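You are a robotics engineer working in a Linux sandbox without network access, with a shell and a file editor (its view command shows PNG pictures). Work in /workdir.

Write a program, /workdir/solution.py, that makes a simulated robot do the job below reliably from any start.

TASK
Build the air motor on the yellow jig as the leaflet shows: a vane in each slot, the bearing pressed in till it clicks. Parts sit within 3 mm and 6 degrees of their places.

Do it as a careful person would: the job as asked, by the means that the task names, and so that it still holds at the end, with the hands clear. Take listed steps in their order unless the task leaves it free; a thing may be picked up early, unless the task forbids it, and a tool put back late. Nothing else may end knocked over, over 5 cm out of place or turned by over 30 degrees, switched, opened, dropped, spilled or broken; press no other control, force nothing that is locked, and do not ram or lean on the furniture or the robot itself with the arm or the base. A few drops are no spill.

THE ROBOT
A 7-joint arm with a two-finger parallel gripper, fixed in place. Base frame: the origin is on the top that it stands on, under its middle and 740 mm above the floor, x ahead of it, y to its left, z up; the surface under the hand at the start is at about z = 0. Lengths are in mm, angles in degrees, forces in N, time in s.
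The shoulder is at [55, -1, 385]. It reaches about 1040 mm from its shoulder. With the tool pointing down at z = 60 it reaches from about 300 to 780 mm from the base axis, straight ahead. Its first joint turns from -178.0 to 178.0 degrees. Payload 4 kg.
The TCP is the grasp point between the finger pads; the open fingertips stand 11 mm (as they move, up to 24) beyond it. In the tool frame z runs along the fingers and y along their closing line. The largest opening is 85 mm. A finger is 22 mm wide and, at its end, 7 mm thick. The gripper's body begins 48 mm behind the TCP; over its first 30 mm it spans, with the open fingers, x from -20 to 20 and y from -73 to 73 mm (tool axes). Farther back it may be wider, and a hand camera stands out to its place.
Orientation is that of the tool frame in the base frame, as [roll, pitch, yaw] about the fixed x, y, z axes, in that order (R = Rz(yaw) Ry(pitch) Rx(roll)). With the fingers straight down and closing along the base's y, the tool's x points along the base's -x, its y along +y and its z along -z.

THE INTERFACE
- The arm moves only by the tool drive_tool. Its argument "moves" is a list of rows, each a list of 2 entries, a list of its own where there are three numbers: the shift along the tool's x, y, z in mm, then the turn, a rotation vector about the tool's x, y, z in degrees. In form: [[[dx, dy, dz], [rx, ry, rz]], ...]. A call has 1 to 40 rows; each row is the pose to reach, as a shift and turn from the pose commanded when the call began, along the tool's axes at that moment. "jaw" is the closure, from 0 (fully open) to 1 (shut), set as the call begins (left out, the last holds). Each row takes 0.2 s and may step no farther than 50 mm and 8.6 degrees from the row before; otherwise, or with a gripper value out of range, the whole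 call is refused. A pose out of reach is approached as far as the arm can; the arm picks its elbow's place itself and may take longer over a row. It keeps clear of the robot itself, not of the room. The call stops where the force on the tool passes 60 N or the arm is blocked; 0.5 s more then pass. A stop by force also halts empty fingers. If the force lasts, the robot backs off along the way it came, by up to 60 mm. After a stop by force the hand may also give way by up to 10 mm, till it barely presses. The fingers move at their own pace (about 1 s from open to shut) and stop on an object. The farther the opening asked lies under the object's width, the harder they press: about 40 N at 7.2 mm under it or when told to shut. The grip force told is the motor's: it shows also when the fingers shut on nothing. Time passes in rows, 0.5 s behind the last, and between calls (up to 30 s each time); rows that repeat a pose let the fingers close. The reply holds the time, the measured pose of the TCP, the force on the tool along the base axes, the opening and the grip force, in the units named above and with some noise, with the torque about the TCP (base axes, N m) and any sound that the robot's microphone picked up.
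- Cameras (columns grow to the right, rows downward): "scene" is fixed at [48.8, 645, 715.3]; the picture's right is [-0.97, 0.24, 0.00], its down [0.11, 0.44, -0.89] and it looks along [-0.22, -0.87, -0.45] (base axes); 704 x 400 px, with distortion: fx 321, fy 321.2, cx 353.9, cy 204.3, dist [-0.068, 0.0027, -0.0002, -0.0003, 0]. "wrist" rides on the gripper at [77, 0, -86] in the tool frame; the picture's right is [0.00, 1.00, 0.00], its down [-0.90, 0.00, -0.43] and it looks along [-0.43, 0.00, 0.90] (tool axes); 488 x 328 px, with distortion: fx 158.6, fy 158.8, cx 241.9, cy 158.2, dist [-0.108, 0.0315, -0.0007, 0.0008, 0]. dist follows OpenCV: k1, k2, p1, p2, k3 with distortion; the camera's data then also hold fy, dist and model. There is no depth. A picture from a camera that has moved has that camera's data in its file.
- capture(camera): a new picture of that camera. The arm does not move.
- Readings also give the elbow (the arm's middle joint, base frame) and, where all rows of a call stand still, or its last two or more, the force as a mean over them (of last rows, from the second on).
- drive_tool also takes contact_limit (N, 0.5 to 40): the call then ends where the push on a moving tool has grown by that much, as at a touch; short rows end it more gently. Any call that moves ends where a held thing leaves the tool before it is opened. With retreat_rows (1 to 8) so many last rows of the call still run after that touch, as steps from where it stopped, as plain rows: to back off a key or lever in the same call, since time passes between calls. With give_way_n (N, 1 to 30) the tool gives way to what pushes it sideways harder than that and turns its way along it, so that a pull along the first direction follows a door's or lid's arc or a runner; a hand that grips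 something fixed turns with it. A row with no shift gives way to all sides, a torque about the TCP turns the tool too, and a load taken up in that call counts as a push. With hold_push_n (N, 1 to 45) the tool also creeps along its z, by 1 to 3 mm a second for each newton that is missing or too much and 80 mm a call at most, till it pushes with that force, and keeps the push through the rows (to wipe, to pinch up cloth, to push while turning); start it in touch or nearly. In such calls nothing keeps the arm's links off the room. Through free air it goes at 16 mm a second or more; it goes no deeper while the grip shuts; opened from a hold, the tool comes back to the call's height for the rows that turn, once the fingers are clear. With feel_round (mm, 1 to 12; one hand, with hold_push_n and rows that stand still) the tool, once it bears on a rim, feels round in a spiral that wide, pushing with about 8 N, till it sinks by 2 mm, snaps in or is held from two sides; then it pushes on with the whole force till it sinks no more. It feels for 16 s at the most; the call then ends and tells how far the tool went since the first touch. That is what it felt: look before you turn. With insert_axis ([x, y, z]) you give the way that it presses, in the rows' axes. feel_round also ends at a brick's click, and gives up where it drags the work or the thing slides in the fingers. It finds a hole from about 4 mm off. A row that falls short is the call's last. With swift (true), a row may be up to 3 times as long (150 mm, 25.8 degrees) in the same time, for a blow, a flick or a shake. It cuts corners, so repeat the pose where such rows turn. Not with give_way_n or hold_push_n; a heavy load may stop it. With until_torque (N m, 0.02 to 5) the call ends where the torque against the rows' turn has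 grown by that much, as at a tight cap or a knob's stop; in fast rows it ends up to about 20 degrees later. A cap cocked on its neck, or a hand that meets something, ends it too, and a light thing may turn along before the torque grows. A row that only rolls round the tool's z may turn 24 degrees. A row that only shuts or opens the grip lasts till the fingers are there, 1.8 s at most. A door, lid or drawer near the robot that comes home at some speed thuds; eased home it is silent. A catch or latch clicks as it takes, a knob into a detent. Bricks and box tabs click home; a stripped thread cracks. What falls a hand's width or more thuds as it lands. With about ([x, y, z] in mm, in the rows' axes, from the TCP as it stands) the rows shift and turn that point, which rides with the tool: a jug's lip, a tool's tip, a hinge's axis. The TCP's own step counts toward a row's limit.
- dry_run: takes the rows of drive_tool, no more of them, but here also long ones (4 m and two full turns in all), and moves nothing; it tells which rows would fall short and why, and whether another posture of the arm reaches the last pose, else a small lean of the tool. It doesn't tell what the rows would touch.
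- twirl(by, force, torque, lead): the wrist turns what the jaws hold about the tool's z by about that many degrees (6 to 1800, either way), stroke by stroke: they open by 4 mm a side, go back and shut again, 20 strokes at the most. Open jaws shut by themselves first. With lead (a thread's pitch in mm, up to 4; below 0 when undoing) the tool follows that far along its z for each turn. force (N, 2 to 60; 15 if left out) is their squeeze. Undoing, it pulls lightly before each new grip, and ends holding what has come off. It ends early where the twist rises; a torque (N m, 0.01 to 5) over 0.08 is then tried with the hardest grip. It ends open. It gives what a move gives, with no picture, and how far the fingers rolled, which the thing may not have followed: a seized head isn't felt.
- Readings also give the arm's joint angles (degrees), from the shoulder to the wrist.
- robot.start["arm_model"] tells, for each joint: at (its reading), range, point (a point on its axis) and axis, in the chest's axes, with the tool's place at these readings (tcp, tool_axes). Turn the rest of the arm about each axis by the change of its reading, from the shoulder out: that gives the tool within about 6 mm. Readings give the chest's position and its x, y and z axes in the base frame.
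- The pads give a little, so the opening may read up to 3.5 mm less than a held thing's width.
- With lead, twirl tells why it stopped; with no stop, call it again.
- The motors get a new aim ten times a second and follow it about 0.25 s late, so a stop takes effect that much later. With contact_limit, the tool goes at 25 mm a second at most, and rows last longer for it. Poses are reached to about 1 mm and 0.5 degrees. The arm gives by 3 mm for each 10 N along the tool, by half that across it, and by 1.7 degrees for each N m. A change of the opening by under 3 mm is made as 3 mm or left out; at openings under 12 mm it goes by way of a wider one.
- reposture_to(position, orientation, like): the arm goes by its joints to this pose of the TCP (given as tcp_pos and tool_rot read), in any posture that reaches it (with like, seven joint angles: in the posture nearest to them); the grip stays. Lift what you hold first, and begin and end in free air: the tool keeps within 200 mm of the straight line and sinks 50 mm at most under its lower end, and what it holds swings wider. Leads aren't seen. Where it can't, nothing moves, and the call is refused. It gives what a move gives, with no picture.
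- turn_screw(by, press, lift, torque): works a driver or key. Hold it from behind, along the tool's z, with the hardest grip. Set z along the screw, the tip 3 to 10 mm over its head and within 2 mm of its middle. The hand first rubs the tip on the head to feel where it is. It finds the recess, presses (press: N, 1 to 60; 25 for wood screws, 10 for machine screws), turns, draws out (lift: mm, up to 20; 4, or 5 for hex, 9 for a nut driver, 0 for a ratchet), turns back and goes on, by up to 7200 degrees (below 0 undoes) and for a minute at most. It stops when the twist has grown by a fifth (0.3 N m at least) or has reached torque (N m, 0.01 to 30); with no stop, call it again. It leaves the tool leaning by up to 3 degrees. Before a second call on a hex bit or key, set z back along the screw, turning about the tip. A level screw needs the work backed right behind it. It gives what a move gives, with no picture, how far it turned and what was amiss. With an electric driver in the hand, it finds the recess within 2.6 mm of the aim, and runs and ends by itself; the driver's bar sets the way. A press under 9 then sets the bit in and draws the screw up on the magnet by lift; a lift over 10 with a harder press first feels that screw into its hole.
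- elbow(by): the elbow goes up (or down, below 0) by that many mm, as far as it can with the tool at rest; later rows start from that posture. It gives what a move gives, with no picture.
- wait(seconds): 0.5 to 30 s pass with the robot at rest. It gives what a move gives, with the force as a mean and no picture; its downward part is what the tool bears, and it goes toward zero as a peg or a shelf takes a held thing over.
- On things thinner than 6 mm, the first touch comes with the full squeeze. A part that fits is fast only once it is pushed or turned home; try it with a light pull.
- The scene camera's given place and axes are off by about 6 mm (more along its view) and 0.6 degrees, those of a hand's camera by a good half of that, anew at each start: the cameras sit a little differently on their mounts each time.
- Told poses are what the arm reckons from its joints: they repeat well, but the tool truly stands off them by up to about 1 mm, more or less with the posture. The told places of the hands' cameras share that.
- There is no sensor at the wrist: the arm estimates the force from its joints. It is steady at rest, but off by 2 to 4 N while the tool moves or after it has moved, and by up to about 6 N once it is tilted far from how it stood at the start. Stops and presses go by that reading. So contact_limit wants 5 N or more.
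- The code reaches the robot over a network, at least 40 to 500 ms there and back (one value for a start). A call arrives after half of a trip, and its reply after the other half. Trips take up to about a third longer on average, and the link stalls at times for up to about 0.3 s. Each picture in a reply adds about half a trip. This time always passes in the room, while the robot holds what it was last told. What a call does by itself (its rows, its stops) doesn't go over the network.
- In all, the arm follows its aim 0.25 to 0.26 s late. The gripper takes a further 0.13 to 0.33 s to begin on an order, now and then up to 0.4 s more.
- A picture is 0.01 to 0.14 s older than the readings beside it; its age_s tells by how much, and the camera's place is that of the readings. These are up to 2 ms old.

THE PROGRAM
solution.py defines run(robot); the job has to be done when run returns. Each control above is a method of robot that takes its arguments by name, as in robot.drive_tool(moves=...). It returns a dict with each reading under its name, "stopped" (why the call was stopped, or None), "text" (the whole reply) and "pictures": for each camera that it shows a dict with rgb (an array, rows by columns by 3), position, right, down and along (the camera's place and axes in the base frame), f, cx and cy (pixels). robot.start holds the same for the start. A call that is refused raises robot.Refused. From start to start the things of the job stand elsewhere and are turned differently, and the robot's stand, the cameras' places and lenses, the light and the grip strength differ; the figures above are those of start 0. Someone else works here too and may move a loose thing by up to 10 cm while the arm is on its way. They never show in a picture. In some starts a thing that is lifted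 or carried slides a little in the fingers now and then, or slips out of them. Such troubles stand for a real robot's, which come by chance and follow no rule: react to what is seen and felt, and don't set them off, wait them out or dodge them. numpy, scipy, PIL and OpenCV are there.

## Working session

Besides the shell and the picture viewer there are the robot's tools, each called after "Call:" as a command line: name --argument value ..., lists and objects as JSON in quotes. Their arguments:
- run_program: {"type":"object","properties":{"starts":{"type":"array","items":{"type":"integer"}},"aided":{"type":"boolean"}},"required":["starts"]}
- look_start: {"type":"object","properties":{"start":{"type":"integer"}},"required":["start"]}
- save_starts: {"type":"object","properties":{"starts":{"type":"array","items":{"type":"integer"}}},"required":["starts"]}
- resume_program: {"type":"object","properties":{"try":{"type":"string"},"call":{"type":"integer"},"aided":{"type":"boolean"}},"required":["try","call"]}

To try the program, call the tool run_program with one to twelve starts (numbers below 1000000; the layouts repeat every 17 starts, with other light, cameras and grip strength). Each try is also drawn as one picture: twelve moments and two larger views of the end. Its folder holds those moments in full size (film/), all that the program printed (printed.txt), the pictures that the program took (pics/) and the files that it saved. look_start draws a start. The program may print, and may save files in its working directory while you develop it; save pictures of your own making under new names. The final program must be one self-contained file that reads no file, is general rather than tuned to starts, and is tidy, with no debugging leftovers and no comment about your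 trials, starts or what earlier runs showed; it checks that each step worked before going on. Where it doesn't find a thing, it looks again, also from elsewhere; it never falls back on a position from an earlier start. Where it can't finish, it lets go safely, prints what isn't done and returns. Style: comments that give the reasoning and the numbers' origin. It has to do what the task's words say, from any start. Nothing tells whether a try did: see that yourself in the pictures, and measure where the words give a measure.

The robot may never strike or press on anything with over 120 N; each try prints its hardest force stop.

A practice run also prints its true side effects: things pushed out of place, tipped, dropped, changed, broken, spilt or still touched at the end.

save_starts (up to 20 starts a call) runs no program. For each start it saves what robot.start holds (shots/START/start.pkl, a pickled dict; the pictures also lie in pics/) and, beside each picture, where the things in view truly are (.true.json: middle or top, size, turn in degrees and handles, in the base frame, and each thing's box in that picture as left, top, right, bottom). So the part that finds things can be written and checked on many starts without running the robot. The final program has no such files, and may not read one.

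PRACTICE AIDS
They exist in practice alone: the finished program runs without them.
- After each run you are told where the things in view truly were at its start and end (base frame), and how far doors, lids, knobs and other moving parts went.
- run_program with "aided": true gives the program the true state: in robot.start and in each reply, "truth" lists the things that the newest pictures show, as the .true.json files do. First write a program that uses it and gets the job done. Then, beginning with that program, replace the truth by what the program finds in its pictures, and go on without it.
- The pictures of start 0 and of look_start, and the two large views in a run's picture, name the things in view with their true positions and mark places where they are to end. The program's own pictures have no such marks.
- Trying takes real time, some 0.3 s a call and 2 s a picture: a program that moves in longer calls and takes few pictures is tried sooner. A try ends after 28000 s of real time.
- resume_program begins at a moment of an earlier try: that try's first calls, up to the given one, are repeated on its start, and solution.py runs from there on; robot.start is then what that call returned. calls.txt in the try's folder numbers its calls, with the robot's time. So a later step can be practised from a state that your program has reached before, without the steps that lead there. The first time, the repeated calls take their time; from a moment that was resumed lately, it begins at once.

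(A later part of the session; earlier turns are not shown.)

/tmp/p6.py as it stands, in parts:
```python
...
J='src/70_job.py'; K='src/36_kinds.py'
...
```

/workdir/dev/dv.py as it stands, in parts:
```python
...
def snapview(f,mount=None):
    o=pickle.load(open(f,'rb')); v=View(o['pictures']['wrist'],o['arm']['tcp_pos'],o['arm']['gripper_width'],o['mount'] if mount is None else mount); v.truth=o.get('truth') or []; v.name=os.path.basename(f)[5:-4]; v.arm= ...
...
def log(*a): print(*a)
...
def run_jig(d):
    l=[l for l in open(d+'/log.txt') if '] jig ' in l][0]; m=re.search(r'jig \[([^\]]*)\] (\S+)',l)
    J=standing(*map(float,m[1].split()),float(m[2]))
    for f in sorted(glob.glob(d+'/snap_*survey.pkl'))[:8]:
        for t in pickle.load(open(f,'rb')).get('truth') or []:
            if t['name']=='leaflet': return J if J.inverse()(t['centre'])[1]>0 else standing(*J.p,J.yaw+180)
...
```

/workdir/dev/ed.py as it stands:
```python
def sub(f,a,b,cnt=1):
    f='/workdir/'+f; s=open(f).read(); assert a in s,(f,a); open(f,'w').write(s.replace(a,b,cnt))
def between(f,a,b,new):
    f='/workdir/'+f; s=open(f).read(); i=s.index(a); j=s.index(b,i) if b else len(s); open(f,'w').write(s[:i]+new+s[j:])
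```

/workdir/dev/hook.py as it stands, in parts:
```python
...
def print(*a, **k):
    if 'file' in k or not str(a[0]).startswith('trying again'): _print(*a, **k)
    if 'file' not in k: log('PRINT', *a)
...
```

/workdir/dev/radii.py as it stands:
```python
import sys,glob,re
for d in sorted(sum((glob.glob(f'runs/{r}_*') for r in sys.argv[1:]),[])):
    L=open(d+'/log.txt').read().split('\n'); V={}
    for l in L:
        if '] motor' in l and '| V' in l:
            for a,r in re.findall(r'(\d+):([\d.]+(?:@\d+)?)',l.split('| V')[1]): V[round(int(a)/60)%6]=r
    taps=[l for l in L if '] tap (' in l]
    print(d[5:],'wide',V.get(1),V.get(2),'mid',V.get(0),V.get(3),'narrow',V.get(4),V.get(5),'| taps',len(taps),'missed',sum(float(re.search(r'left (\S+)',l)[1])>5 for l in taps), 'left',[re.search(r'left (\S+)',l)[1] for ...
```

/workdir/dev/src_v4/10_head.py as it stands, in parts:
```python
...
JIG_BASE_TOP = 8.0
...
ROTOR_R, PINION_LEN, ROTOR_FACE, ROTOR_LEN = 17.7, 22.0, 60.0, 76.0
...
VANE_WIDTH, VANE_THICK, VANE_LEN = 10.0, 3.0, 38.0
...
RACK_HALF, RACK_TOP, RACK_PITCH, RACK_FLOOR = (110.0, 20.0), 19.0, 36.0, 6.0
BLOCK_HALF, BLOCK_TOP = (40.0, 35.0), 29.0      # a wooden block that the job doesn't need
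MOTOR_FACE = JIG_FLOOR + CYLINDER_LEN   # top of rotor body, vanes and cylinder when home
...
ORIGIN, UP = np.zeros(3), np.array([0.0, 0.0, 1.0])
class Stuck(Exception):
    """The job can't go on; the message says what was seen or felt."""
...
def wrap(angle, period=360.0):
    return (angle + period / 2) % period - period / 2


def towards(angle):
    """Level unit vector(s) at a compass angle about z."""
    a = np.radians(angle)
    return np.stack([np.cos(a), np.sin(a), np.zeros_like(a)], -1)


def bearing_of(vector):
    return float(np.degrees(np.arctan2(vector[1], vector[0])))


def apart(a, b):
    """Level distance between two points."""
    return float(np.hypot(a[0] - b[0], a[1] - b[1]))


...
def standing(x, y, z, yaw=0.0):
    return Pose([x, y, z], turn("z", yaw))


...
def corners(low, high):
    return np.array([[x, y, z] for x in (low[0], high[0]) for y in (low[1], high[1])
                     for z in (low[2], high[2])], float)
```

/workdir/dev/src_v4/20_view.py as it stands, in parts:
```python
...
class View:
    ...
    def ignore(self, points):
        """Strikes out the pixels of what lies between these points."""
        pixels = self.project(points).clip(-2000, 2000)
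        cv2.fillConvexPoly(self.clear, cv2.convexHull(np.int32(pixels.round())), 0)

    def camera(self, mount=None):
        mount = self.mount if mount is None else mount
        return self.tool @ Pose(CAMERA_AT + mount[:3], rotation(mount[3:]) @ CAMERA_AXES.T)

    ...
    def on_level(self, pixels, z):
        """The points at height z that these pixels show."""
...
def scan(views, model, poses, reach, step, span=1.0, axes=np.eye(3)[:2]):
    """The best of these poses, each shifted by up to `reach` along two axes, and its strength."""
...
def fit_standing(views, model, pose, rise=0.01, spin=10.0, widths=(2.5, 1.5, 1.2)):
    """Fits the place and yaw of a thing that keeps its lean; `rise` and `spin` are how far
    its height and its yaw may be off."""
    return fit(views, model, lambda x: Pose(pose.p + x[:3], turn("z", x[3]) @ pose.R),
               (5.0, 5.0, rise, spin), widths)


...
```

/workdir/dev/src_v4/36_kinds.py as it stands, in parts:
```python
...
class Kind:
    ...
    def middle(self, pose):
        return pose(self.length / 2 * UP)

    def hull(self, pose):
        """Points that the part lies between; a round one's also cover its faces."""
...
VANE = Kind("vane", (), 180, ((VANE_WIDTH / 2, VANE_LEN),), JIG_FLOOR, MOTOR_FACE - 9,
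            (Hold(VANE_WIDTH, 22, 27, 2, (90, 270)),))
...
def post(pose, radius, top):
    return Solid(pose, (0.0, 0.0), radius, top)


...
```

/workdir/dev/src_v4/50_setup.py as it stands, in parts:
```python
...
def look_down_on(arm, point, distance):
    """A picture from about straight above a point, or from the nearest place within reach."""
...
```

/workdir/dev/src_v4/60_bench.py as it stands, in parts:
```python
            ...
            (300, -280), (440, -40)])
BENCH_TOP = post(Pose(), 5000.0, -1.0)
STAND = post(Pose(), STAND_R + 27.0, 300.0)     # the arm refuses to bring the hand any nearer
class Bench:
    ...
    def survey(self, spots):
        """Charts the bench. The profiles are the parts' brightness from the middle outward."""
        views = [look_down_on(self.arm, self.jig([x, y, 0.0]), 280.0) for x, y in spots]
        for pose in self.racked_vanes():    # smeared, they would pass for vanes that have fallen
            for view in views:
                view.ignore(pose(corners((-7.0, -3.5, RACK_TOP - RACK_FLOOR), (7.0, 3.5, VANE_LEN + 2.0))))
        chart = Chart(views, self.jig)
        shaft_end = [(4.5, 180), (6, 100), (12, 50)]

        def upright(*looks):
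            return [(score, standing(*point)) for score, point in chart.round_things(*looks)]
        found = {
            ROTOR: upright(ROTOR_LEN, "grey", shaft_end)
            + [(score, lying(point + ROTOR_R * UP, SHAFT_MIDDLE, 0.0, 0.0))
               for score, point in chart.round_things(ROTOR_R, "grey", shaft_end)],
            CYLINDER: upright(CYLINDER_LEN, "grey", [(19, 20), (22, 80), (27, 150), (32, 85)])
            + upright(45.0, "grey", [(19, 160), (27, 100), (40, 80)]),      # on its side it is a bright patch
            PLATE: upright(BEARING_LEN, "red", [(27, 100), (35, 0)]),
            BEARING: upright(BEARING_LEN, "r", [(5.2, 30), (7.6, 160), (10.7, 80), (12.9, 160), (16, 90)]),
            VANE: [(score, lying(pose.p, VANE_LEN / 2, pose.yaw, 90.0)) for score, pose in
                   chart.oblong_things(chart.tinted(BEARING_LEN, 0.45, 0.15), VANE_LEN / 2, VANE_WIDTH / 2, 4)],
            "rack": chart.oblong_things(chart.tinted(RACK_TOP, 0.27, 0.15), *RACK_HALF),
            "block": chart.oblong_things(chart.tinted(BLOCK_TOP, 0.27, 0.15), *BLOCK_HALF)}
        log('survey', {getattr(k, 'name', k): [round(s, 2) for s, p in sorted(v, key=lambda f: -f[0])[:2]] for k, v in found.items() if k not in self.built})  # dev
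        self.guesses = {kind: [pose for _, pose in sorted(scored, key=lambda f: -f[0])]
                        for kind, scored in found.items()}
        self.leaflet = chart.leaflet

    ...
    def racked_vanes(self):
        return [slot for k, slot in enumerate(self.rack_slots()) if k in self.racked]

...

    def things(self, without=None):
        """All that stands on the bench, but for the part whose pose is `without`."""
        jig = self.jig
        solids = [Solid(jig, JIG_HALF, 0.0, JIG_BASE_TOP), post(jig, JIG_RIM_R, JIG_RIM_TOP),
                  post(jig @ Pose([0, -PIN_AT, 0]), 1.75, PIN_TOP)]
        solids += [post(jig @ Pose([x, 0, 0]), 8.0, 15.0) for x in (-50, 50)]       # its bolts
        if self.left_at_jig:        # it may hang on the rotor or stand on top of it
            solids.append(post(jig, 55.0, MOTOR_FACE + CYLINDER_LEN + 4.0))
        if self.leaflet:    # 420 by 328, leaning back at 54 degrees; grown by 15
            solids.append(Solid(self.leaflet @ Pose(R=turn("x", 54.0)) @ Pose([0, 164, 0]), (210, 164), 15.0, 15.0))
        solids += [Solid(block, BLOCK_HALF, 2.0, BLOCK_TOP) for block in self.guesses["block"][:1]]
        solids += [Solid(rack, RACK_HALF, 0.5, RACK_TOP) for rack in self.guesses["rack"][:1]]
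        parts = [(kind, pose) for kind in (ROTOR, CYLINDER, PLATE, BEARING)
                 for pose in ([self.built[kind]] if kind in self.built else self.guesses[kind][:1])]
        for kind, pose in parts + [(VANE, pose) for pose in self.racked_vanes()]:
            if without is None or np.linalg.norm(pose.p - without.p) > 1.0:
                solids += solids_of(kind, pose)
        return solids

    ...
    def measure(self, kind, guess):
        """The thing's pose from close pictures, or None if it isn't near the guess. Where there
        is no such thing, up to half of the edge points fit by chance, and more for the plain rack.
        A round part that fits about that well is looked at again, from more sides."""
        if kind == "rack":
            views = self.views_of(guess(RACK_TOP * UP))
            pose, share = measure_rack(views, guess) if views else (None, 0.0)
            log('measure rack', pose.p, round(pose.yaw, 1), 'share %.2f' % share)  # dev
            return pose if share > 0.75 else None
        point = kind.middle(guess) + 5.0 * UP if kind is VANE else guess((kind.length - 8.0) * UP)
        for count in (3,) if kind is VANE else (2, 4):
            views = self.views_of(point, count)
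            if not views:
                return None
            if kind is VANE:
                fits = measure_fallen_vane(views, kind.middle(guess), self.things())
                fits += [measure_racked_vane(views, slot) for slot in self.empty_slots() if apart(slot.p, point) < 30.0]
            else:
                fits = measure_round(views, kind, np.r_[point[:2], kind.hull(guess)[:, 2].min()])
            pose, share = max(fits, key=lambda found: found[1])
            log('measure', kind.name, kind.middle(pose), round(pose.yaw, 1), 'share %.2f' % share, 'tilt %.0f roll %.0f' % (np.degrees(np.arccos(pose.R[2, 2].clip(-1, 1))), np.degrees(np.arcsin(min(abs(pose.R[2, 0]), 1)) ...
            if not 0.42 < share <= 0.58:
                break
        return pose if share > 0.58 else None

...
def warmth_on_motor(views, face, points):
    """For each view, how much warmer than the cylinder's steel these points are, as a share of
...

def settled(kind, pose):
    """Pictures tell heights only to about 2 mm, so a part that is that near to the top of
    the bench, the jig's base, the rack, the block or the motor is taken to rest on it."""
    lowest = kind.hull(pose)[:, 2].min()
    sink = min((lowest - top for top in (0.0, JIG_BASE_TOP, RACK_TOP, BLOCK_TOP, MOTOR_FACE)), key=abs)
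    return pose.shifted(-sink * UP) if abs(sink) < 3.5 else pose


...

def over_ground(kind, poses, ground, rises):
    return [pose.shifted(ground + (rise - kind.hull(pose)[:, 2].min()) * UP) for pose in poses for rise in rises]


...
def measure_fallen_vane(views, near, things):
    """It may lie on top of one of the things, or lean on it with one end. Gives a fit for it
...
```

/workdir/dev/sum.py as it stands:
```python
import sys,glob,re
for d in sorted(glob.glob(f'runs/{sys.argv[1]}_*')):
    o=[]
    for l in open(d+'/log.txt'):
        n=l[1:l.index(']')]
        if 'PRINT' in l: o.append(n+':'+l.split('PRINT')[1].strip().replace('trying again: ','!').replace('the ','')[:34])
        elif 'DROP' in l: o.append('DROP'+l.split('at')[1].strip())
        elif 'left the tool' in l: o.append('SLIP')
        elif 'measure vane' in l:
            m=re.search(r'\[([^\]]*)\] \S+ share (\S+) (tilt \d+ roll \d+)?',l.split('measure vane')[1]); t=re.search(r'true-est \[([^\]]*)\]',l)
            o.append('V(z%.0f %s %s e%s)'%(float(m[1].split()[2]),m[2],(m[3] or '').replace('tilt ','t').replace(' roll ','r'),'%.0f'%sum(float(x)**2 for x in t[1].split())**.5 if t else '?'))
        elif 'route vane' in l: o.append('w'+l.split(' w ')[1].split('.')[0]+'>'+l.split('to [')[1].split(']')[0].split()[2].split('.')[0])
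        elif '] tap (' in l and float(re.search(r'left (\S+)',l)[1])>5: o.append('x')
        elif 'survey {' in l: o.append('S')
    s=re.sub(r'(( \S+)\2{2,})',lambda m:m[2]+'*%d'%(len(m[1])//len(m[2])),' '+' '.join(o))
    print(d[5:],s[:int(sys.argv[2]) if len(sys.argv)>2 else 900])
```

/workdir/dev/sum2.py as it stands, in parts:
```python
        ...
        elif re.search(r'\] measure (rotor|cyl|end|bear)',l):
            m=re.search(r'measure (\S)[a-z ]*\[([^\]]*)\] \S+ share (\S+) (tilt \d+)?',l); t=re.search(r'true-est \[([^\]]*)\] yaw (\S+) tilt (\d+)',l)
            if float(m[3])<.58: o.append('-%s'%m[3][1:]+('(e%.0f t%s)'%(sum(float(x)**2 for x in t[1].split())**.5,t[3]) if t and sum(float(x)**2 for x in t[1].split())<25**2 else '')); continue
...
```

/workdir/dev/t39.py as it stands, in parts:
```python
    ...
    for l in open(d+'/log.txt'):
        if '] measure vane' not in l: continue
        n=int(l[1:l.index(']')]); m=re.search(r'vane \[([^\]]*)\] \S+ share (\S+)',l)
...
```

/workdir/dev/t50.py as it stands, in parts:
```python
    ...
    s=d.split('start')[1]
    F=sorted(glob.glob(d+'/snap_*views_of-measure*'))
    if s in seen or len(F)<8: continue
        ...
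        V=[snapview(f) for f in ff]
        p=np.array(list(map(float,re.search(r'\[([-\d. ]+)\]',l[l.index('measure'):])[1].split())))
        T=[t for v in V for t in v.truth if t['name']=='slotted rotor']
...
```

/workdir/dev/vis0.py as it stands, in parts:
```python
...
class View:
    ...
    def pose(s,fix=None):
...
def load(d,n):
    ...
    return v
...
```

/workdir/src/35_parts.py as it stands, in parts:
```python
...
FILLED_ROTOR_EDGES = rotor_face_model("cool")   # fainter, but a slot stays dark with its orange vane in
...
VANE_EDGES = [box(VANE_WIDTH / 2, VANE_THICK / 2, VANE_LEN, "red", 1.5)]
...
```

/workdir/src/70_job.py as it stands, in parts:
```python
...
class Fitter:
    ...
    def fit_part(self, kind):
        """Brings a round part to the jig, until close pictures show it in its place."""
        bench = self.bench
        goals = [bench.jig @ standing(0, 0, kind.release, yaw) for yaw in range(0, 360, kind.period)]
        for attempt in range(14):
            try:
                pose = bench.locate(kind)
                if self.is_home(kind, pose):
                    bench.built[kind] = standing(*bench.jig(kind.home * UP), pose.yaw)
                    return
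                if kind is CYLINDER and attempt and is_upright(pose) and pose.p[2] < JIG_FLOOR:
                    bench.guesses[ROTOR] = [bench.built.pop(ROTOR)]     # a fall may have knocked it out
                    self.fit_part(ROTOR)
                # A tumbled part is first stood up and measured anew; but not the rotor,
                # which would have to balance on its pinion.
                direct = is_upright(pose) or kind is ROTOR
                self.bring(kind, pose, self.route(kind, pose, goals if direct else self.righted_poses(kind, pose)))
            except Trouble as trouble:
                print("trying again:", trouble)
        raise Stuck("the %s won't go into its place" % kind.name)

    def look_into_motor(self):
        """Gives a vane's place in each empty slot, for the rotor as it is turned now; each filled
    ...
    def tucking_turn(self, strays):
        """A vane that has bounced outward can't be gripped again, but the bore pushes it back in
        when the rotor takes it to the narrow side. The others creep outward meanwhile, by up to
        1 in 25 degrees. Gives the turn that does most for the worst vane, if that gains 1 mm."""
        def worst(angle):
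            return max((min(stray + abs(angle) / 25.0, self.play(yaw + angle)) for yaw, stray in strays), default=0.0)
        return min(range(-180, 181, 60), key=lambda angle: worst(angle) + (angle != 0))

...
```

```bash
cd /workdir && cat dev/hook.py | head -60; cat > dev/t51.py <<'E'
exec(open('dev/dv.py').read())
D=[]
for d in sorted(glob.glob('runs/036_start*')+glob.glob('runs/040_start*')):
    F=sorted(glob.glob(d+'/snap_*look_into*'))
    m=re.search(r'jig \[([^\]]*)\] (\S+)',[l for l in open(d+'/log.txt') if '] jig ' in l][0]); J=np.array(list(map(float,m[1].split())))
    JJ=run_jig(d)
    for k in range(0,len(F)-1,2):
        V=[snapview(f) for f in F[k:k+2]]
        T=[t for v in V for t in v.truth if t['name']=='slotted rotor']
        if not T: continue
        y=T[0]['yaw']; pose=standing(J[0],J[1],20,y)
        seen,s=fit_standing(V,FILLED_ROTOR_EDGES,scan(V,FILLED_ROTOR_EDGES,[pose],1.5,.75)[0])
        face=seen.p+ROTOR_FACE*UP; radii=np.arange(4,26,.25)
        vs={tuple(t['centre']) for v in V for t in v.truth if t['name']=='fibre vane' and apart(np.array(t['centre'],float),J)<22 and t['centre'][2]<63}
        for c in vs:
            c=np.array(c,float); a=bearing_of(c-J); yaw=seen.yaw+60*round((a-seen.yaw)/60)
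            W=warmth_on_motor(V,face,face+np.outer(radii,towards(yaw)))
            hid=[np.min([np.hypot(*((face+np.outer(radii,towards(yaw)))+(v.camera().p-face)*z/(v.camera().p[2]-80)-face)[:,:2].T) for z in np.linspace(0,16,9)],0) for v in V]
            D.append(dict(run=d[5:],k=k,c=tuple(c),r=apart(c,J),off=(seen.p-pose.p)@towards(yaw),a=(yaw-JJ.yaw)%360,W=W,hid=np.array(hid),az=[wrap(bearing_of(v.camera().p-face)-yaw) for v in V]))
pickle.dump(D,open('dev/prof2.pkl','wb')); print(len(D))
E
timeout 570 python3 dev/t51.py
```

```text
# ---- dev hooks
import pickle as _pk, time as _time, sys as _sys
np.set_printoptions(suppress=True, linewidth=200, precision=1)
_N = [0]; _LOG = []
def log(*a):
    with open('log.txt', 'a') as f: print('[%d]' % _N[0], *a, file=f)
_print = print
def print(*a, **k):
    if 'file' in k or not str(a[0]).startswith('trying again'): _print(*a, **k)
    if 'file' not in k: log('PRINT', *a)
_NAMES = {'rotor': 'slotted rotor', 'cylinder': 'motor cylinder', 'end plate': 'end plate', 'bearing': 'rotor bearing', 'vane': 'fibre vane'}
def truth(view, kind, pose):
    T = [t for t in view.truth or [] if t['name'] == _NAMES[kind.name]]
    if not T: return ''
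    c = pose(kind.length / 2 * UP)
    t = min(T, key=lambda t: np.linalg.norm(c - t['centre']))
    return '| true-est %s yaw %.0f tilt %s' % (t['centre'] - c, wrap(t['yaw'] - pose.yaw, kind.period), t['tilt'])
def _look(self, name=None):
    o = self.robot.capture(camera="wrist")
    picture = o["pictures"]["wrist"]
    _N[0] += 1
    if name is None:
        f = _sys._getframe(1); names = []
        while f is not None and f.f_code.co_name != 'run' and len(names) < 2:
            if not f.f_code.co_name.startswith('<'): names.append(f.f_code.co_name)
            f = f.f_back
        name = '%03d_' % _N[0] + '-'.join(names)
    o['arm'] = {k: v for k, v in self.reply.items() if k != 'pictures'}; o['mount'] = self.mount
    _pk.dump(o, open(f'snap_{name}.pkl', 'wb'))
    v = View(picture, self.pose.p, self.opening, self.mount); v.name = name; v.truth = o.get('truth')
    def meta(kind, pose):
        o['meta'] = (kind, pose.p, pose.R); _pk.dump(o, open(f'snap_{name}.pkl', 'wb'))
    v.meta = meta
    return v
Arm.look = _look
_note = Arm.note
def _note2(self, reply):
    _note(self, reply)
    if reply.get('heard'): log('  HEARD', reply['heard'], 't', reply['clock'])
Arm.note = _note2
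def st(a, tag=''):
    r = a.reply
    log(tag, 'p', a.pose.p, 'err', a.pose.p - a.aim.p, 'F', r.get('mean force', r['wrist_force']), 'w', r['gripper_width'], r['grasp_force'], 't', r['clock'], (r['stopped'] or '')[:60])
def vanes_in(views, J):
    C = J.inverse(); T = {tuple(t['centre']): t for v in views for t in v.truth or [] if t['name'] == 'fibre vane'}
    R = [t['centre'] for v in views for t in v.truth or [] if t['name'] == 'slotted rotor']
    if not R: return ''
    return '| V ' + ' '.join('%d:%.1f' % (bearing_of(C(c)) % 360, apart(c, R[0])) + ('' if abs(c[2] - 61) < 1 else '@%.0f' % c[2]) for c in sorted(T, key=lambda c: bearing_of(C(c)) % 360) if apart(c, J.p) < 40)
356
```

```bash
cd /workdir && cat > dev/t52.py <<'E'
import pickle,numpy as np
D=pickle.load(open('dev/prof2.pkl','rb')); R=np.arange(4,26,.25)
def cur(d):
    w=d['W'].max(0)[(R>=6)&(R<24)]; return R[(R>=6)&(R<24)][np.argmax(w>w.max()/4)]+4.5
def ends(w,f):
    k=np.argmin(abs(R-15)); top=np.median(w[(R>=13)&(R<=16.5)]); lo=k; hi=k
    while lo>0 and w[lo]>f*top: lo-=1
    while hi<len(R)-1 and w[hi]>f*top: hi+=1
    return R[lo],R[hi]
E={'cur':cur}
for f in (.25,.5):
    E['in%.2f'%f]=lambda d,f=f: ends(d['W'].max(0),f)[0]+5
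    E['out max%.2f'%f]=lambda d,f=f: ends(d['W'].max(0),f)[1]-5
    E['out min%.2f'%f]=lambda d,f=f: min(ends(w,f)[1] for w in d['W'] if w[(R>=13)&(R<=16.5)].mean()>.1 or w is None)-5 if any(w[(R>=13)&(R<=16.5)].mean()>.1 for w in d['W']) else np.nan
    E['mid%.2f'%f]=lambda d,f=f: np.mean(ends(d['W'].max(0),f))
for n,e in E.items():
    for wt in (0.5,1):
        x=np.array([e(d)+wt*d['off']-d['r'] for d in D]); a=np.array([round(d['a']/60)%6 for d in D])
        print('%-12s off %.1f'%(n,wt),'mean %.2f sd %.2f'%(np.nanmean(x),np.nanstd(x)),' by slot',' '.join('%.1f/%.1f'%(np.nanmean(x[a==k]),np.nanstd(x[a==k])) for k in range(6)), 'max %.1f'%np.nanmax(abs(x-np.nanmean(x))))
print([ (round(d['a']),np.round(d['az'])) for d in D[:12]])
E
python3 dev/t52.py
```

```text
cur          off 0.5 mean -0.40 sd 0.71  by slot -0.8/0.8 -0.3/0.6 -0.0/0.7 -0.5/0.6 -0.7/0.5 -0.7/0.6 max 2.4
cur          off 1.0 mean -0.45 sd 0.69  by slot -0.8/0.8 -0.4/0.6 -0.1/0.6 -0.6/0.6 -0.6/0.5 -0.7/0.5 max 2.4
in0.25       off 0.5 mean -0.21 sd 0.73  by slot -0.6/0.9 -0.1/0.6 0.2/0.6 -0.3/0.6 -0.5/0.5 -0.5/0.6 max 4.1
in0.25       off 1.0 mean -0.25 sd 0.71  by slot -0.6/0.9 -0.2/0.6 0.1/0.6 -0.4/0.6 -0.5/0.5 -0.5/0.5 max 4.1
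out max0.25  off 0.5 mean 1.77 sd 1.21  by slot 1.4/1.0 1.6/0.7 2.9/1.2 1.6/0.8 0.6/0.5 0.6/0.5 max 4.3
out max0.25  off 1.0 mean 1.72 sd 1.18  by slot 1.4/1.0 1.5/0.8 2.9/1.2 1.6/0.8 0.7/0.5 0.7/0.4 max 4.1
out min0.25  off 0.5 mean 1.03 sd 0.73  by slot 1.0/0.8 1.2/0.5 1.3/0.7 1.1/0.6 0.3/0.4 0.3/0.4 max 2.1
out min0.25  off 1.0 mean 0.99 sd 0.72  by slot 1.0/0.8 1.1/0.6 1.2/0.7 1.1/0.6 0.3/0.5 0.3/0.4 max 2.3
mid0.25      off 0.5 mean 0.78 sd 0.88  by slot 0.4/0.9 0.8/0.6 1.6/0.9 0.6/0.6 0.0/0.4 0.0/0.5 max 2.5
mid0.25      off 1.0 mean 0.73 sd 0.85  by slot 0.4/0.9 0.7/0.6 1.5/0.8 0.6/0.6 0.1/0.4 0.1/0.4 max 2.6
in0.50       off 0.5 mean 0.66 sd 0.68  by slot 0.3/0.7 0.7/0.6 1.1/0.6 0.5/0.6 0.4/0.5 0.3/0.6 max 2.2
in0.50       off 1.0 mean 0.61 sd 0.65  by slot 0.3/0.7 0.6/0.6 1.0/0.6 0.5/0.6 0.5/0.5 0.4/0.5 max 2.0
out max0.50  off 0.5 mean 0.60 sd 0.98  by slot 0.3/0.7 0.6/0.6 1.4/1.1 0.6/0.7 -0.3/0.5 -0.3/0.5 max 3.9
out max0.50  off 1.0 mean 0.56 sd 0.95  by slot 0.2/0.7 0.5/0.6 1.4/1.1 0.6/0.8 -0.3/0.5 -0.3/0.4 max 3.7
out min0.50  off 0.5 mean 0.09 sd 0.66  by slot -0.0/0.7 0.2/0.5 0.4/0.6 0.2/0.6 -0.6/0.4 -0.5/0.4 max 1.9
out min0.50  off 1.0 mean 0.05 sd 0.64  by slot -0.0/0.7 0.1/0.5 0.3/0.6 0.2/0.6 -0.5/0.5 -0.5/0.3 max 1.9
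mid0.50      off 0.5 mean 0.63 sd 0.74  by slot 0.3/0.7 0.7/0.5 1.3/0.7 0.5/0.6 0.0/0.4 -0.0/0.5 max 2.3
mid0.50      off 1.0 mean 0.58 sd 0.71  by slot 0.3/0.7 0.6/0.5 1.2/0.7 0.5/0.6 0.1/0.4 0.0/0.4 max 2.1
[(62, array([-48.,  41.])), (61, array([-47.,  42.])), (121, array([-107.,  -18.])), (2, array([ 12., 101.])), (62, array([-48.,  41.])), (122, array([-108.,  -19.])), (2, array([ 11., 102.])), (62, array([-49.,  42.])), (122, array([-109.,  -18.])), (1, array([ 12., 102.])), (61, array([-48.,  42.])), (121, array([-108.,  -18.]))]
```

```bash
cd /workdir && python3 - <<'E'
exec(open('dev/ed.py').read())
f='src/60_bench.py'
sub(f,'''        views = [look_down_on(self.arm, self.jig([x, y, 0.0]), 280.0) for x, y in spots]
        for pose in self.racked_vanes():    # smeared, they would pass for vanes that have fallen
            for view in views:
                view.ignore(pose(corners((-7.0, -3.5, RACK_TOP - RACK_FLOOR), (7.0, 3.5, VANE_LEN + 2.0))))
        chart''','''        views = [look_down_on(self.arm, self.jig([x, y, 0.0]), 280.0) for x, y in spots]
        self.ignore_racked(views)
        chart''')
sub(f,'''    def things(self, without=None):''','''    def ignore_racked(self, views):
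        """Strikes out the vanes in the rack, which would pass for vanes that have fallen."""
        for pose in self.racked_vanes():
            for view in views:
                view.ignore(pose(corners((-7.0, -3.5, RACK_TOP - RACK_FLOOR), (7.0, 3.5, VANE_LEN + 2.0))))

    def things(self, without=None):''')
sub(f,'''                fits = measure_fallen_vane(views, kind.middle(guess), self.things())
''','''                self.ignore_racked(views)
                fits = measure_fallen_vane(views, kind.middle(guess), self.things())
                fits.append(measure_standing_vane(views, point))
''')
sub(f,'''def settled(kind, pose):
    """Pictures tell heights only to about 2 mm, so a part that is that near to the top of
    the bench, the jig's base, the rack, the block or the motor is taken to rest on it."""
    lowest = kind.hull(pose)[:, 2].min()
    sink = min((lowest - top for top in (0.0, JIG_BASE_TOP, RACK_TOP, BLOCK_TOP, MOTOR_FACE)), key=abs)
''','''def settled(kind, pose):
    """Pictures tell heights only to about 2 mm, so a part that is that near to a ledge rests on it."""
    lowest = kind.hull(pose)[:, 2].min()
    sink = min((lowest - top for top in LEDGES), key=abs)
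''')
sub(f,'''BENCH_TOP = post(''','''LEDGES = (0.0, JIG_BASE_TOP, RACK_TOP, BLOCK_TOP, MOTOR_FACE)  # the heights that a part may land on
BENCH_TOP = post(''')
sub(f,'''def over_ground(''','''def measure_standing_vane(views, near):
    """A vane that slips out just above a ledge may stay on its end. A survey smears it, so the
    search is wide. This fit has to be clearly better than that of a vane in the rack."""
    poses = [standing(*near[:2], z, yaw) for z in LEDGES for yaw in range(0, 180, 20)]
    pose, _ = scan(views, VANE_EDGES, poses, 40.0, 2.5, span=2.0)
    poses = [standing(*pose.p[:2], z, yaw) for z in LEDGES for yaw in range(0, 180, 6)]
    pose, share = fit_standing(views, VANE_EDGES, scan(views, VANE_EDGES, poses, 4.0, 1.0)[0])
    return pose, share - 0.1


def over_ground(''')
f='src/70_job.py'
sub(f,'''The others creep outward meanwhile, by up to
        1 in 25 degrees. Gives the turn that does most for the worst vane, if that gains 1 mm."""''','''The others creep outward meanwhile, by about
        1 in 40 degrees. Gives the turn that does most for the worst vane, if the gain is more than
        the pictures' error."""''')
sub(f,'abs(angle) / 25.0','abs(angle) / 40.0')
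sub(f,'worst(angle) + (angle != 0))','worst(angle) + 0.7 * (angle != 0))')
E
cat > dev/t53.py <<'E'
exec(open('dev/dv.py').read())
for d in sys.argv[1:]:
    F=sorted(glob.glob(d+'/snap_*views_of-measure*'))
    for l in open(d+'/log.txt'):
        if '] measure vane' not in l: continue
        n=int(l[1:l.index(']')]); V=[snapview(f) for f in F if n-2<=int(f.split('snap_')[1][:3])<=n]
        if len(V)<3: continue
        near=V[0].on_level([V[0].centre],20.)[0]
        p=np.array(list(map(float,re.search(r'\[([-\d. ]+)\]',l[l.index('measure'):])[1].split())))
        t=time.time(); q,s=measure_standing_vane(V,p)
        T=[t_ for v in V for t_ in v.truth or [] if t_['name']=='fibre vane']
        b=min(T,key=lambda t_:np.linalg.norm(VANE.middle(q)-t_['centre'])) if T else None
        print(d[5:],n,'old',re.search(r'share (\S+)',l)[1],'| standing %.2f'%s,VANE.middle(q).round(1),round(q.yaw%180),'true',b and (b['centre'],b['yaw']%180,b['tilt']),'%.1fs'%(time.time()-t),flush=True)
E
grep -c 'measure vane' runs/0[2-4]*/log.txt | grep -v ':[01]$' | tr '\n' ' '; timeout 500 python3 dev/t53.py runs/040_start24 runs/040_start17
```

```text
runs/021_start1/log.txt:16 runs/021_start2/log.txt:4 runs/021_start3/log.txt:92 runs/021_start5/log.txt:6 runs/021_start6/log.txt:84 runs/023_start10/log.txt:9 runs/023_start12/log.txt:20 runs/023_start13/log.txt:19 runs/023_start14/log.txt:4 runs/023_start15/log.txt:80 runs/023_start16/log.txt:18 runs/028_start17/log.txt:256 runs/030_start6/log.txt:4 runs/032_start3/log.txt:2 runs/040_start24/log.txt:10 040_start24 50 old 1.01 | standing 0.45 [ 616.7 -424.2   27. ] 71 true ([617.0, -425.0, 25.0], 70.0, 0) 2.1s
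040_start24 65 old 0.52 | standing 0.75 [ 690.1 -465.3   38. ] 79 true ([691.0, -466.0, 38.0], 64.0, 0) 1.8s
040_start24 76 old 0.33 | standing 0.77 [ 690. -466.   38.] 68 true ([691.0, -466.0, 38.0], 64.0, 0) 1.8s
040_start24 79 old 0.36 | standing 0.14 [ 353.7 -403.3   19. ] 115 true ([449.0, -266.0, 61.0], 74.0, 0) 1.9s
040_start24 82 old 0.38 | standing 0.23 [ 360.4 -446.2   19. ] 175 true ([449.0, -266.0, 61.0], 74.0, 0) 1.8s
040_start24 85 old 0.53 | standing 0.17 [399.  -73.1  19. ] 8 true ([444.0, -245.0, 61.0], 134.0, 0) 2.0s
040_start24 97 old 0.37 | standing 0.71 [ 689.8 -466.2   38. ] 66 true ([691.0, -466.0, 38.0], 64.0, 0) 1.8s
040_start24 100 old 0.27 | standing 0.13 [348.3 -23.1  19. ] 26 true ([444.0, -245.0, 61.0], 134.0, 0) 2.0s
040_start24 103 old 0.51 | standing 0.22 [348.7 -23.5  19. ] 17 true ([444.0, -245.0, 61.0], 134.0, 0) 1.9s
040_start24 106 old 0.49 | standing 0.25 [399.3 -74.9  19. ] 33 true ([444.0, -245.0, 61.0], 134.0, 0) 2.0s
040_start17 49 old 0.93 | standing 0.38 [ 597.3 -460.4   38. ] 40 true ([599.0, -459.0, 25.0], 41.0, 0) 1.8s
```

```bash
cd /workdir && python3 - <<'E'
exec(open('dev/ed.py').read())
f='src/70_job.py'
sub(f,'''                else:
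                    return
            except Trouble as trouble:
                print("trying again:", trouble)
        raise Stuck("not all six''','''                else:
                    if max(stray for _, stray in strays) > 3.0:
                        print("Not done: a vane stands out of its slot by over 3 mm, and can't be tucked in.")
                    return
            except Trouble as trouble:
                print("trying again:", trouble)
        raise Stuck("not all six''')
E
dev/mk.sh
```

```text
built
```

Call:
run_program --starts '[24,27,28,29,30,31,32,33,34,35]' --aided true

```text
start 24: the program ran to its end; ended at 779 s after 325 calls; force stops 0; side effects: none; picture: runs/041_start24/film.png
truly, at the start (base frame, mm): slotted rotor middle [524.0, -175.0, 38.0], turned 174.0 degrees; motor cylinder middle [238.0, -251.0, 19.0], turned 65.0 degrees; fibre vane middle [550.0, -400.0, 25.0], turned 70.0 degrees; fibre vane middle [584.0, -413.0, 25.0], turned 70.0 degrees; fibre vane middle [618.0, -425.0, 25.0], turned 70.0 degrees; fibre vane middle [652.0, -437.0, 25.0], turned 70.0 degrees; fibre vane middle [685.0, -449.0, 25.0], turned 70.0 degrees; fibre vane middle [719.0, -462.0, 25.0], turned 70.0 degrees; end plate middle [362.0, -421.0, 8.0], turned 121.0 degrees; rotor bearing middle [572.0, -283.0, 4.0], turned -173.0 degrees; leaflet middle [736.0, -155.0, 133.0], turned -43.0 degrees; vane rack middle [635.0, -431.0, 10.0], turned -20.0 degrees; rotor block middle [354.0, -71.0, 15.0], turned -45.0 degrees
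truly, at the end (base frame, mm): slotted rotor middle [453.0, -254.0, 58.0], turned -104.0 degrees; motor cylinder middle [453.0, -254.0, 61.0], turned -46.0 degrees; end plate middle [453.0, -254.0, 88.0], turned -44.0 degrees; rotor bearing middle [453.0, -254.0, 92.0], turned 178.0 degrees; rotor block middle [354.0, -71.0, 15.0], turned -45.0 degrees; leaflet middle [736.0, -155.0, 133.0], turned -43.0 degrees; vane rack middle [634.0, -431.0, 10.0], turned -20.0 degrees
The motor is built.

start 27: the program ran to its end; ended at 613 s after 263 calls; force stops 0; side effects: none; picture: runs/041_start27/film.png
truly, at the start (base frame, mm): slotted rotor middle [335.0, -148.0, 38.0], turned 55.0 degrees; motor cylinder middle [436.0, -39.0, 19.0], turned -163.0 degrees; fibre vane middle [350.0, -279.0, 25.0], turned 73.0 degrees; fibre vane middle [385.0, -289.0, 25.0], turned 73.0 degrees; fibre vane middle [419.0, -300.0, 25.0], turned 73.0 degrees; fibre vane middle [453.0, -310.0, 25.0], turned 73.0 degrees; fibre vane middle [488.0, -321.0, 25.0], turned 73.0 degrees; fibre vane middle [522.0, -331.0, 25.0], turned 73.0 degrees; end plate middle [563.0, -155.0, 8.0], turned 38.0 degrees; rotor bearing middle [668.0, -355.0, 4.0], turned -27.0 degrees; rotor block middle [318.0, 35.0, 15.0], turned -45.0 degrees; leaflet middle [705.0, 39.0, 133.0], turned -43.0 degrees
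truly, at the end (base frame, mm): slotted rotor middle [417.0, -148.0, 58.0], turned 135.0 degrees; motor cylinder middle [417.0, -148.0, 61.0], turned -45.0 degrees; end plate middle [417.0, -148.0, 88.0], turned -44.0 degrees; rotor bearing middle [417.0, -148.0, 92.0], turned -20.0 degrees; vane rack middle [436.0, -305.0, 10.0], turned -17.0 degrees; rotor block middle [318.0, 35.0, 15.0], turned -45.0 degrees; leaflet middle [705.0, 39.0, 133.0], turned -43.0 degrees
The motor is built.

start 28: the program ran to its end; ended at 548 s after 236 calls; force stops 0; side effects: none; picture: runs/041_start28/film.png
truly, at the start (base frame, mm): slotted rotor middle [451.0, 175.0, 38.0], turned 68.0 degrees; motor cylinder middle [291.0, -107.0, 19.0], turned -58.0 degrees; fibre vane middle [590.0, -10.0, 25.0], turned 90.0 degrees; fibre vane middle [626.0, -10.0, 25.0], turned 90.0 degrees; fibre vane middle [662.0, -10.0, 25.0], turned 90.0 degrees; fibre vane middle [698.0, -10.0, 25.0], turned 90.0 degrees; fibre vane middle [734.0, -10.0, 25.0], turned 90.0 degrees; fibre vane middle [770.0, -10.0, 25.0], turned 90.0 degrees; end plate middle [792.0, 176.0, 8.0], turned -160.0 degrees; rotor bearing middle [668.0, -120.0, 4.0], turned 109.0 degrees; vane rack middle [680.0, -10.0, 10.0], turned 0.0 degrees; leaflet middle [501.0, 369.0, 133.0], turned 4.0 degrees; rotor block middle [250.0, 100.0, 15.0], turned 0.0 degrees
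truly, at the end (base frame, mm): slotted rotor middle [450.0, 40.0, 58.0], turned 120.0 degrees; motor cylinder middle [450.0, 40.0, 61.0], turned 2.0 degrees; end plate middle [450.0, 40.0, 88.0], turned 0.0 degrees; rotor bearing middle [450.0, 40.0, 92.0], turned 138.0 degrees; rotor block middle [250.0, 100.0, 15.0], turned 0.0 degrees; vane rack middle [679.0, -10.0, 10.0], turned 0.0 degrees; leaflet middle [501.0, 369.0, 133.0], turned 4.0 degrees
The motor is built.

start 29: the program ran to its end; ended at 550 s after 230 calls; force stops 0; side effects: none; picture: runs/041_start29/film.png
truly, at the start (base frame, mm): slotted rotor middle [597.0, -254.0, 38.0], turned 72.0 degrees; motor cylinder middle [273.0, -223.0, 19.0], turned -160.0 degrees; end plate middle [484.0, -317.0, 8.0], turned -133.0 degrees; rotor bearing middle [413.0, -400.0, 4.0], turned -133.0 degrees
truly, at the end (base frame, mm): slotted rotor middle [417.0, -219.0, 58.0], turned 135.0 degrees; motor cylinder middle [417.0, -219.0, 61.0], turned -45.0 degrees; end plate middle [417.0, -219.0, 88.0], turned -43.0 degrees; rotor bearing middle [417.0, -219.0, 92.0], turned -128.0 degrees; rotor block middle [318.0, -35.0, 15.0], turned -45.0 degrees; leaflet middle [629.0, -4.0, 133.0], turned -48.0 degrees; vane rack middle [585.0, -439.0, 10.0], turned -35.0 degrees
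The motor is built.

start 30: the program ran to its end; ended at 498 s after 227 calls; force stops 0; side effects: none; picture: runs/041_start30/film.png
truly, at the start (base frame, mm): slotted rotor middle [294.0, 76.0, 38.0], turned -33.0 degrees; motor cylinder middle [303.0, -163.0, 19.0], turned -140.0 degrees; fibre vane middle [521.0, -257.0, 25.0], turned 69.0 degrees; fibre vane middle [555.0, -270.0, 25.0], turned 69.0 degrees; fibre vane middle [588.0, -283.0, 25.0], turned 69.0 degrees; fibre vane middle [622.0, -296.0, 25.0], turned 69.0 degrees; fibre vane middle [655.0, -309.0, 25.0], turned 69.0 degrees; end plate middle [512.0, -488.0, 8.0], turned -67.0 degrees; rotor bearing middle [778.0, -219.0, 4.0], turned 103.0 degrees; vane rack middle [572.0, -276.0, 10.0], turned -21.0 degrees
truly, at the end (base frame, mm): slotted rotor middle [488.0, -148.0, 58.0], turned -45.0 degrees; motor cylinder middle [488.0, -149.0, 61.0], turned -44.0 degrees; end plate middle [489.0, -148.0, 88.0], turned -45.0 degrees; rotor bearing middle [489.0, -148.0, 92.0], turned 105.0 degrees; vane rack middle [571.0, -276.0, 10.0], turned -21.0 degrees; rotor block middle [389.0, 36.0, 15.0], turned -45.0 degrees; leaflet middle [681.0, 70.0, 133.0], turned -31.0 degrees
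The motor is built.

start 31: the program ran to its end; ended at 816 s after 317 calls; force stops 0; side effects: none; picture: runs/041_start31/film.png
truly, at the start (base frame, mm): slotted rotor middle [571.0, -203.0, 38.0], turned -47.0 degrees; motor cylinder middle [478.0, -27.0, 19.0], turned 165.0 degrees; end plate middle [725.0, -509.0, 8.0], turned 166.0 degrees; rotor bearing middle [679.0, -372.0, 4.0], turned 90.0 degrees; vane rack middle [407.0, -389.0, 10.0], turned -71.0 degrees
truly, at the end (base frame, mm): slotted rotor middle [453.0, -183.0, 58.0], turned 13.0 degrees; motor cylinder middle [453.0, -183.0, 61.0], turned -44.0 degrees; end plate middle [453.0, -184.0, 88.0], turned -44.0 degrees; rotor bearing middle [453.0, -184.0, 92.0], turned 85.0 degrees; rotor block middle [354.0, 0.0, 15.0], turned -45.0 degrees; vane rack middle [407.0, -389.0, 10.0], turned -71.0 degrees; leaflet middle [649.0, 75.0, 133.0], turned -39.0 degrees
The motor is built.

start 32: the program ran to its end; ended at 549 s after 220 calls; force stops 0; side effects: none; picture: runs/041_start32/film.png
truly, at the start (base frame, mm): slotted rotor middle [303.0, 390.0, 38.0], turned -64.0 degrees; motor cylinder middle [468.0, 94.0, 19.0], turned 133.0 degrees; end plate middle [637.0, 565.0, 8.0], turned -26.0 degrees; rotor bearing middle [270.0, 325.0, 4.0], turned -164.0 degrees; vane rack middle [553.0, 227.0, 10.0], turned 25.0 degrees
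truly, at the end (base frame, mm): slotted rotor middle [361.0, 276.0, 58.0], turned -133.0 degrees; motor cylinder middle [361.0, 276.0, 61.0], turned 45.0 degrees; end plate middle [361.0, 276.0, 88.0], turned 45.0 degrees; rotor bearing middle [361.0, 276.0, 92.0], turned -151.0 degrees; vane rack middle [553.0, 227.0, 10.0], turned 25.0 degrees; rotor block middle [177.0, 177.0, 15.0], turned 45.0 degrees; leaflet middle [123.0, 521.0, 133.0], turned 44.0 degrees
The motor is built.

start 33: the program ran to its end; ended at 926 s after 372 calls; force stops 0; side effects: none; picture: runs/041_start33/film.png
truly, at the start (base frame, mm): slotted rotor middle [408.0, -248.0, 38.0], turned -111.0 degrees; motor cylinder middle [371.0, -131.0, 19.0], turned -104.0 degrees; fibre vane middle [583.0, -305.0, 25.0], turned 49.0 degrees; fibre vane middle [610.0, -328.0, 25.0], turned 49.0 degrees; fibre vane middle [637.0, -352.0, 25.0], turned 49.0 degrees; fibre vane middle [664.0, -375.0, 25.0], turned 49.0 degrees; fibre vane middle [691.0, -399.0, 25.0], turned 49.0 degrees; fibre vane middle [719.0, -423.0, 25.0], turned 49.0 degrees; end plate middle [646.0, -67.0, 8.0], turned 38.0 degrees; rotor bearing middle [542.0, -476.0, 4.0], turned -69.0 degrees; rotor block middle [424.0, 0.0, 15.0], turned -45.0 degrees; leaflet middle [819.0, -4.0, 133.0], turned -44.0 degrees; vane rack middle [651.0, -364.0, 10.0], turned -41.0 degrees
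truly, at the end (base frame, mm): slotted rotor middle [523.0, -184.0, 58.0], turned -47.0 degrees; motor cylinder middle [523.0, -184.0, 61.0], turned -45.0 degrees; end plate middle [524.0, -184.0, 88.0], turned -45.0 degrees; rotor bearing middle [524.0, -184.0, 92.0], turned -41.0 degrees; rotor block middle [424.0, 0.0, 15.0], turned -45.0 degrees; vane rack middle [650.0, -364.0, 10.0], turned -41.0 degrees; leaflet middle [819.0, -4.0, 133.0], turned -44.0 degrees
The motor is built.

start 34: the program ran to its end; ended at 710 s after 276 calls; force stops 0; side effects: none; picture: runs/041_start34/film.png
truly, at the start (base frame, mm): slotted rotor middle [591.0, -326.0, 38.0], turned -67.0 degrees; motor cylinder middle [387.0, -353.0, 19.0], turned 144.0 degrees; end plate middle [529.0, -187.0, 8.0], turned -117.0 degrees; rotor bearing middle [443.0, -565.0, 4.0], turned -164.0 degrees
truly, at the end (base frame, mm): slotted rotor middle [453.0, -254.0, 58.0], turned 16.0 degrees; motor cylinder middle [452.0, -254.0, 61.0], turned -45.0 degrees; end plate middle [453.0, -255.0, 88.0], turned -45.0 degrees; rotor bearing middle [453.0, -255.0, 92.0], turned -130.0 degrees; rotor block middle [354.0, -71.0, 15.0], turned -45.0 degrees; leaflet middle [705.0, -115.0, 133.0], turned -41.0 degrees; vane rack middle [611.0, -471.0, 10.0], turned -49.0 degrees
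The motor is built.

start 35: the program ran to its end; ended at 613 s after 257 calls; force stops 0; side effects: none; picture: runs/041_start35/film.png
truly, at the start (base frame, mm): slotted rotor middle [381.0, -291.0, 38.0], turned -26.0 degrees; motor cylinder middle [483.0, 52.0, 19.0], turned -14.0 degrees; fibre vane middle [565.0, -343.0, 25.0], turned 73.0 degrees; fibre vane middle [600.0, -353.0, 25.0], turned 73.0 degrees; fibre vane middle [634.0, -364.0, 25.0], turned 73.0 degrees; fibre vane middle [669.0, -374.0, 25.0], turned 73.0 degrees; fibre vane middle [703.0, -384.0, 25.0], turned 73.0 degrees; fibre vane middle [738.0, -394.0, 25.0], turned 73.0 degrees; end plate middle [542.0, -484.0, 8.0], turned 125.0 degrees; rotor bearing middle [483.0, -285.0, 4.0], turned -175.0 degrees; rotor block middle [354.0, 0.0, 15.0], turned -45.0 degrees; leaflet middle [755.0, 4.0, 133.0], turned -45.0 degrees
truly, at the end (base frame, mm): slotted rotor middle [453.0, -184.0, 58.0], turned 76.0 degrees; motor cylinder middle [452.0, -184.0, 61.0], turned -44.0 degrees; end plate middle [453.0, -184.0, 88.0], turned -45.0 degrees; rotor bearing middle [453.0, -184.0, 92.0], turned -171.0 degrees; rotor block middle [354.0, 0.0, 15.0], turned -45.0 degrees; vane rack middle [651.0, -369.0, 10.0], turned -17.0 degrees; leaflet middle [755.0, 4.0, 133.0], turned -45.0 degrees
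The motor is built.
```

```bash
cd /workdir; python3 dev/sum.py 041 2>&1 | cut -c1-700; python3 dev/radii.py 041; python3 dev/sum2.py 041 400 | sed 's/  e[0-2]\/t0//g'; grep -h -B1 -A2 -E '\] turn -?[0-9]+ ' runs/041*/log.txt | grep -E 'motor|turn ' | sed -E 's/.*(turn -?[0-9]+) .*/   \1/; s/.*litter [0-9]+ //'
```

```text
041_start24  S w3>49*3 w10>6 V(z25 1.07  e1) w3>49 SLIP 49:!stopped in row 5: held thing left V(z25 1.14  e0) w3>49 w10>71 w10>71 SLIP 69:!stopped in row 12: held thing lef S 89:The motor is built.
041_start27  S w3>49*4 w10>71 w10>71 SLIP 59:!fingers didn't shut on bearing S 78:The motor is built.
041_start28  S w3>49*4 w10>71 w10>71 64:The motor is built.
041_start29  S w3>49*4 w10>71 w10>71 63:The motor is built.
041_start30  S w3>49*4 w10>71 w10>71 62:The motor is built.
041_start31  S w3>49*3 SLIP 40:!stopped in row 17: held thing lef V(z20 0.36 t90r0 e35) S V(z5 0.92 t90r90 e1) w3>5 V(z5 0.79 t90r90 e1) w3>109 w3>49 w3>49 w10>71 89:The motor is built.
041_start32  S w3>49*4 w10>71 w10>71 62:The motor is built.
041_start33  S 23:!fingers didn't shut on cylinder S w3>49*3 x w3>49 SLIP 56:!stopped in row 17: held thing lef V(z25 0.33  e36) S V(z2 0.98 t90r0 e1) w10>1 V(z2 0.96 t90r0 e1) w10>109 w10>6 V(z25 0.98  e0) w3>49 x*3 w10>71 108:The motor is built.
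041_start34  S w3>49*3 w10>6 V(z25 0.89  e1) w3>49 w10>71 w10>71 73:The motor is built.
041_start35  S w3>49*4 w10>71 w10>71 66:The motor is built.
041_start24 wide 13.3 12.4 mid 12.7 12.7 narrow 12.6 12.4 | taps 7 missed 0 left []
041_start27 wide 14.3 13.6 mid 13.5 12.7 narrow 13.6 13.6 | taps 6 missed 0 left []
041_start28 wide 12.5 12.5 mid 13.0 13.0 narrow 13.4 13.0 | taps 6 missed 0 left []
041_start29 wide 12.4 12.4 mid 12.7 12.7 narrow 12.4 12.4 | taps 6 missed 0 left []
041_start30 wide 12.4 12.4 mid 14.1 12.7 narrow 12.4 14.6 | taps 6 missed 0 left []
041_start31 wide 13.3 12.6 mid 14.1 12.0 narrow 13.3 12.4 | taps 6 missed 0 left []
041_start32 wide 12.6 13.2 mid 12.0 13.5 narrow 13.3 12.6 | taps 6 missed 0 left []
041_start33 wide 13.6 13.3 mid 12.7 16.3 narrow 13.3 14.6 | taps 11 missed 4 left []
041_start34 wide 12.4 12.2 mid 12.7 13.5 narrow 13.6 12.6 | taps 7 missed 0 left []
041_start35 wide 13.6 13.6 mid 12.7 12.7 narrow 12.4 12.4 | taps 6 missed 0 left []
041_start24 S R(z38 .84) R(z58 .82) C(z19 .97) x C(z62 .94) SLIP !stopped in row 5: held thing  E(z8 .92) SLIP !stopped in row 12: held thing -.14 S E(z8 .93) E(z88 .85) B(z4 .00) B(z93 .99) The motor is built.
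041_start27 S R(z38 .88) R(z57 .81) C(z19 .97) C(z61 .94) E(z8 .92) E(z87 .88) B(z4 .93) SLIP !fingers didn't shut on bearin -.57(e10 t0) -.41(e10 t0) S B(z4 .94) B(z92 .99) The motor is built.
041_start28 S R(z38 .88) x R(z59 .84) C(z19 .96) C(z61 .88) T-4 E(z8 .85) E(z88 .80) B(z4 .91) B(z93 .97) The motor is built.
041_start29 S R(z38 .84) R(z59 .81) C(z19 .94) C(z62 .91) E(z8 .85) E(z88 .79) B(z4 .97) B(z93 .98) The motor is built.
041_start30 S R(z38 .84) R(z58 .84) C(z19 .96) C(z62 .92) E(z8 .82) E(z88 .81) B(z4 .93) B(z93 .92) The motor is built.
041_start31 S R(z38 .76) x x R(z58 .81) C(z19 .00) C(z62 .92) SLIP !stopped in row 17: held thing S E(z8 .95) E(z88 .86) B(z4 .00) B(z93 .00) The motor is built.
041_start32 S R(z38 .72) R(z58 .75) C(z19 .97) C(z62 .91) E(z8 .94) E(z88 .86) B(z4 .00) B(z93 .99) The motor is built.
041_start33 S R(z38 .80) R(z58 .82) C(z19 .99) !fingers didn't shut on cylind -.39(e24 t0) S C(z19 .97) R(z57 .79) C(z61 .93) SLIP !stopped in row 17: held thing S E(z8 .96) E(z88 .89) B(z4 .00) B(z93 .99) The motor is built.
041_start34 S -.27 -.33 R(z38 .79) R(z59 .73) C(z19 .84) x C(z62 .91) E(z8 .92) E(z89 .89) B(z4 .00) B(z94 .99) The motor is built.
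041_start35 S R(z38 .80) x x R(z58 .84) C(z19 .99) x C(z62 .92) T5 E(z8 .89) x E(z88 .87) B(z4 .00) B(z93 .00) The motor is built.
['4:12.5', '64:13.0', '124:12.0', '184:12.0', '244:12.0', '304:13.0'] | V 5:13.0 60:12.5 120:13.0 182:13.0 244:13.4 308:13.6
   turn -4
['0:12.0', '60:12.5', '120:12.0', '180:12.5', '240:13.0', '300:13.0'] | V 1:13.0 60:12.5 116:12.5 182:13.0 244:13.4 304:13.0
[] | V 
   turn 5
[] | V 
```

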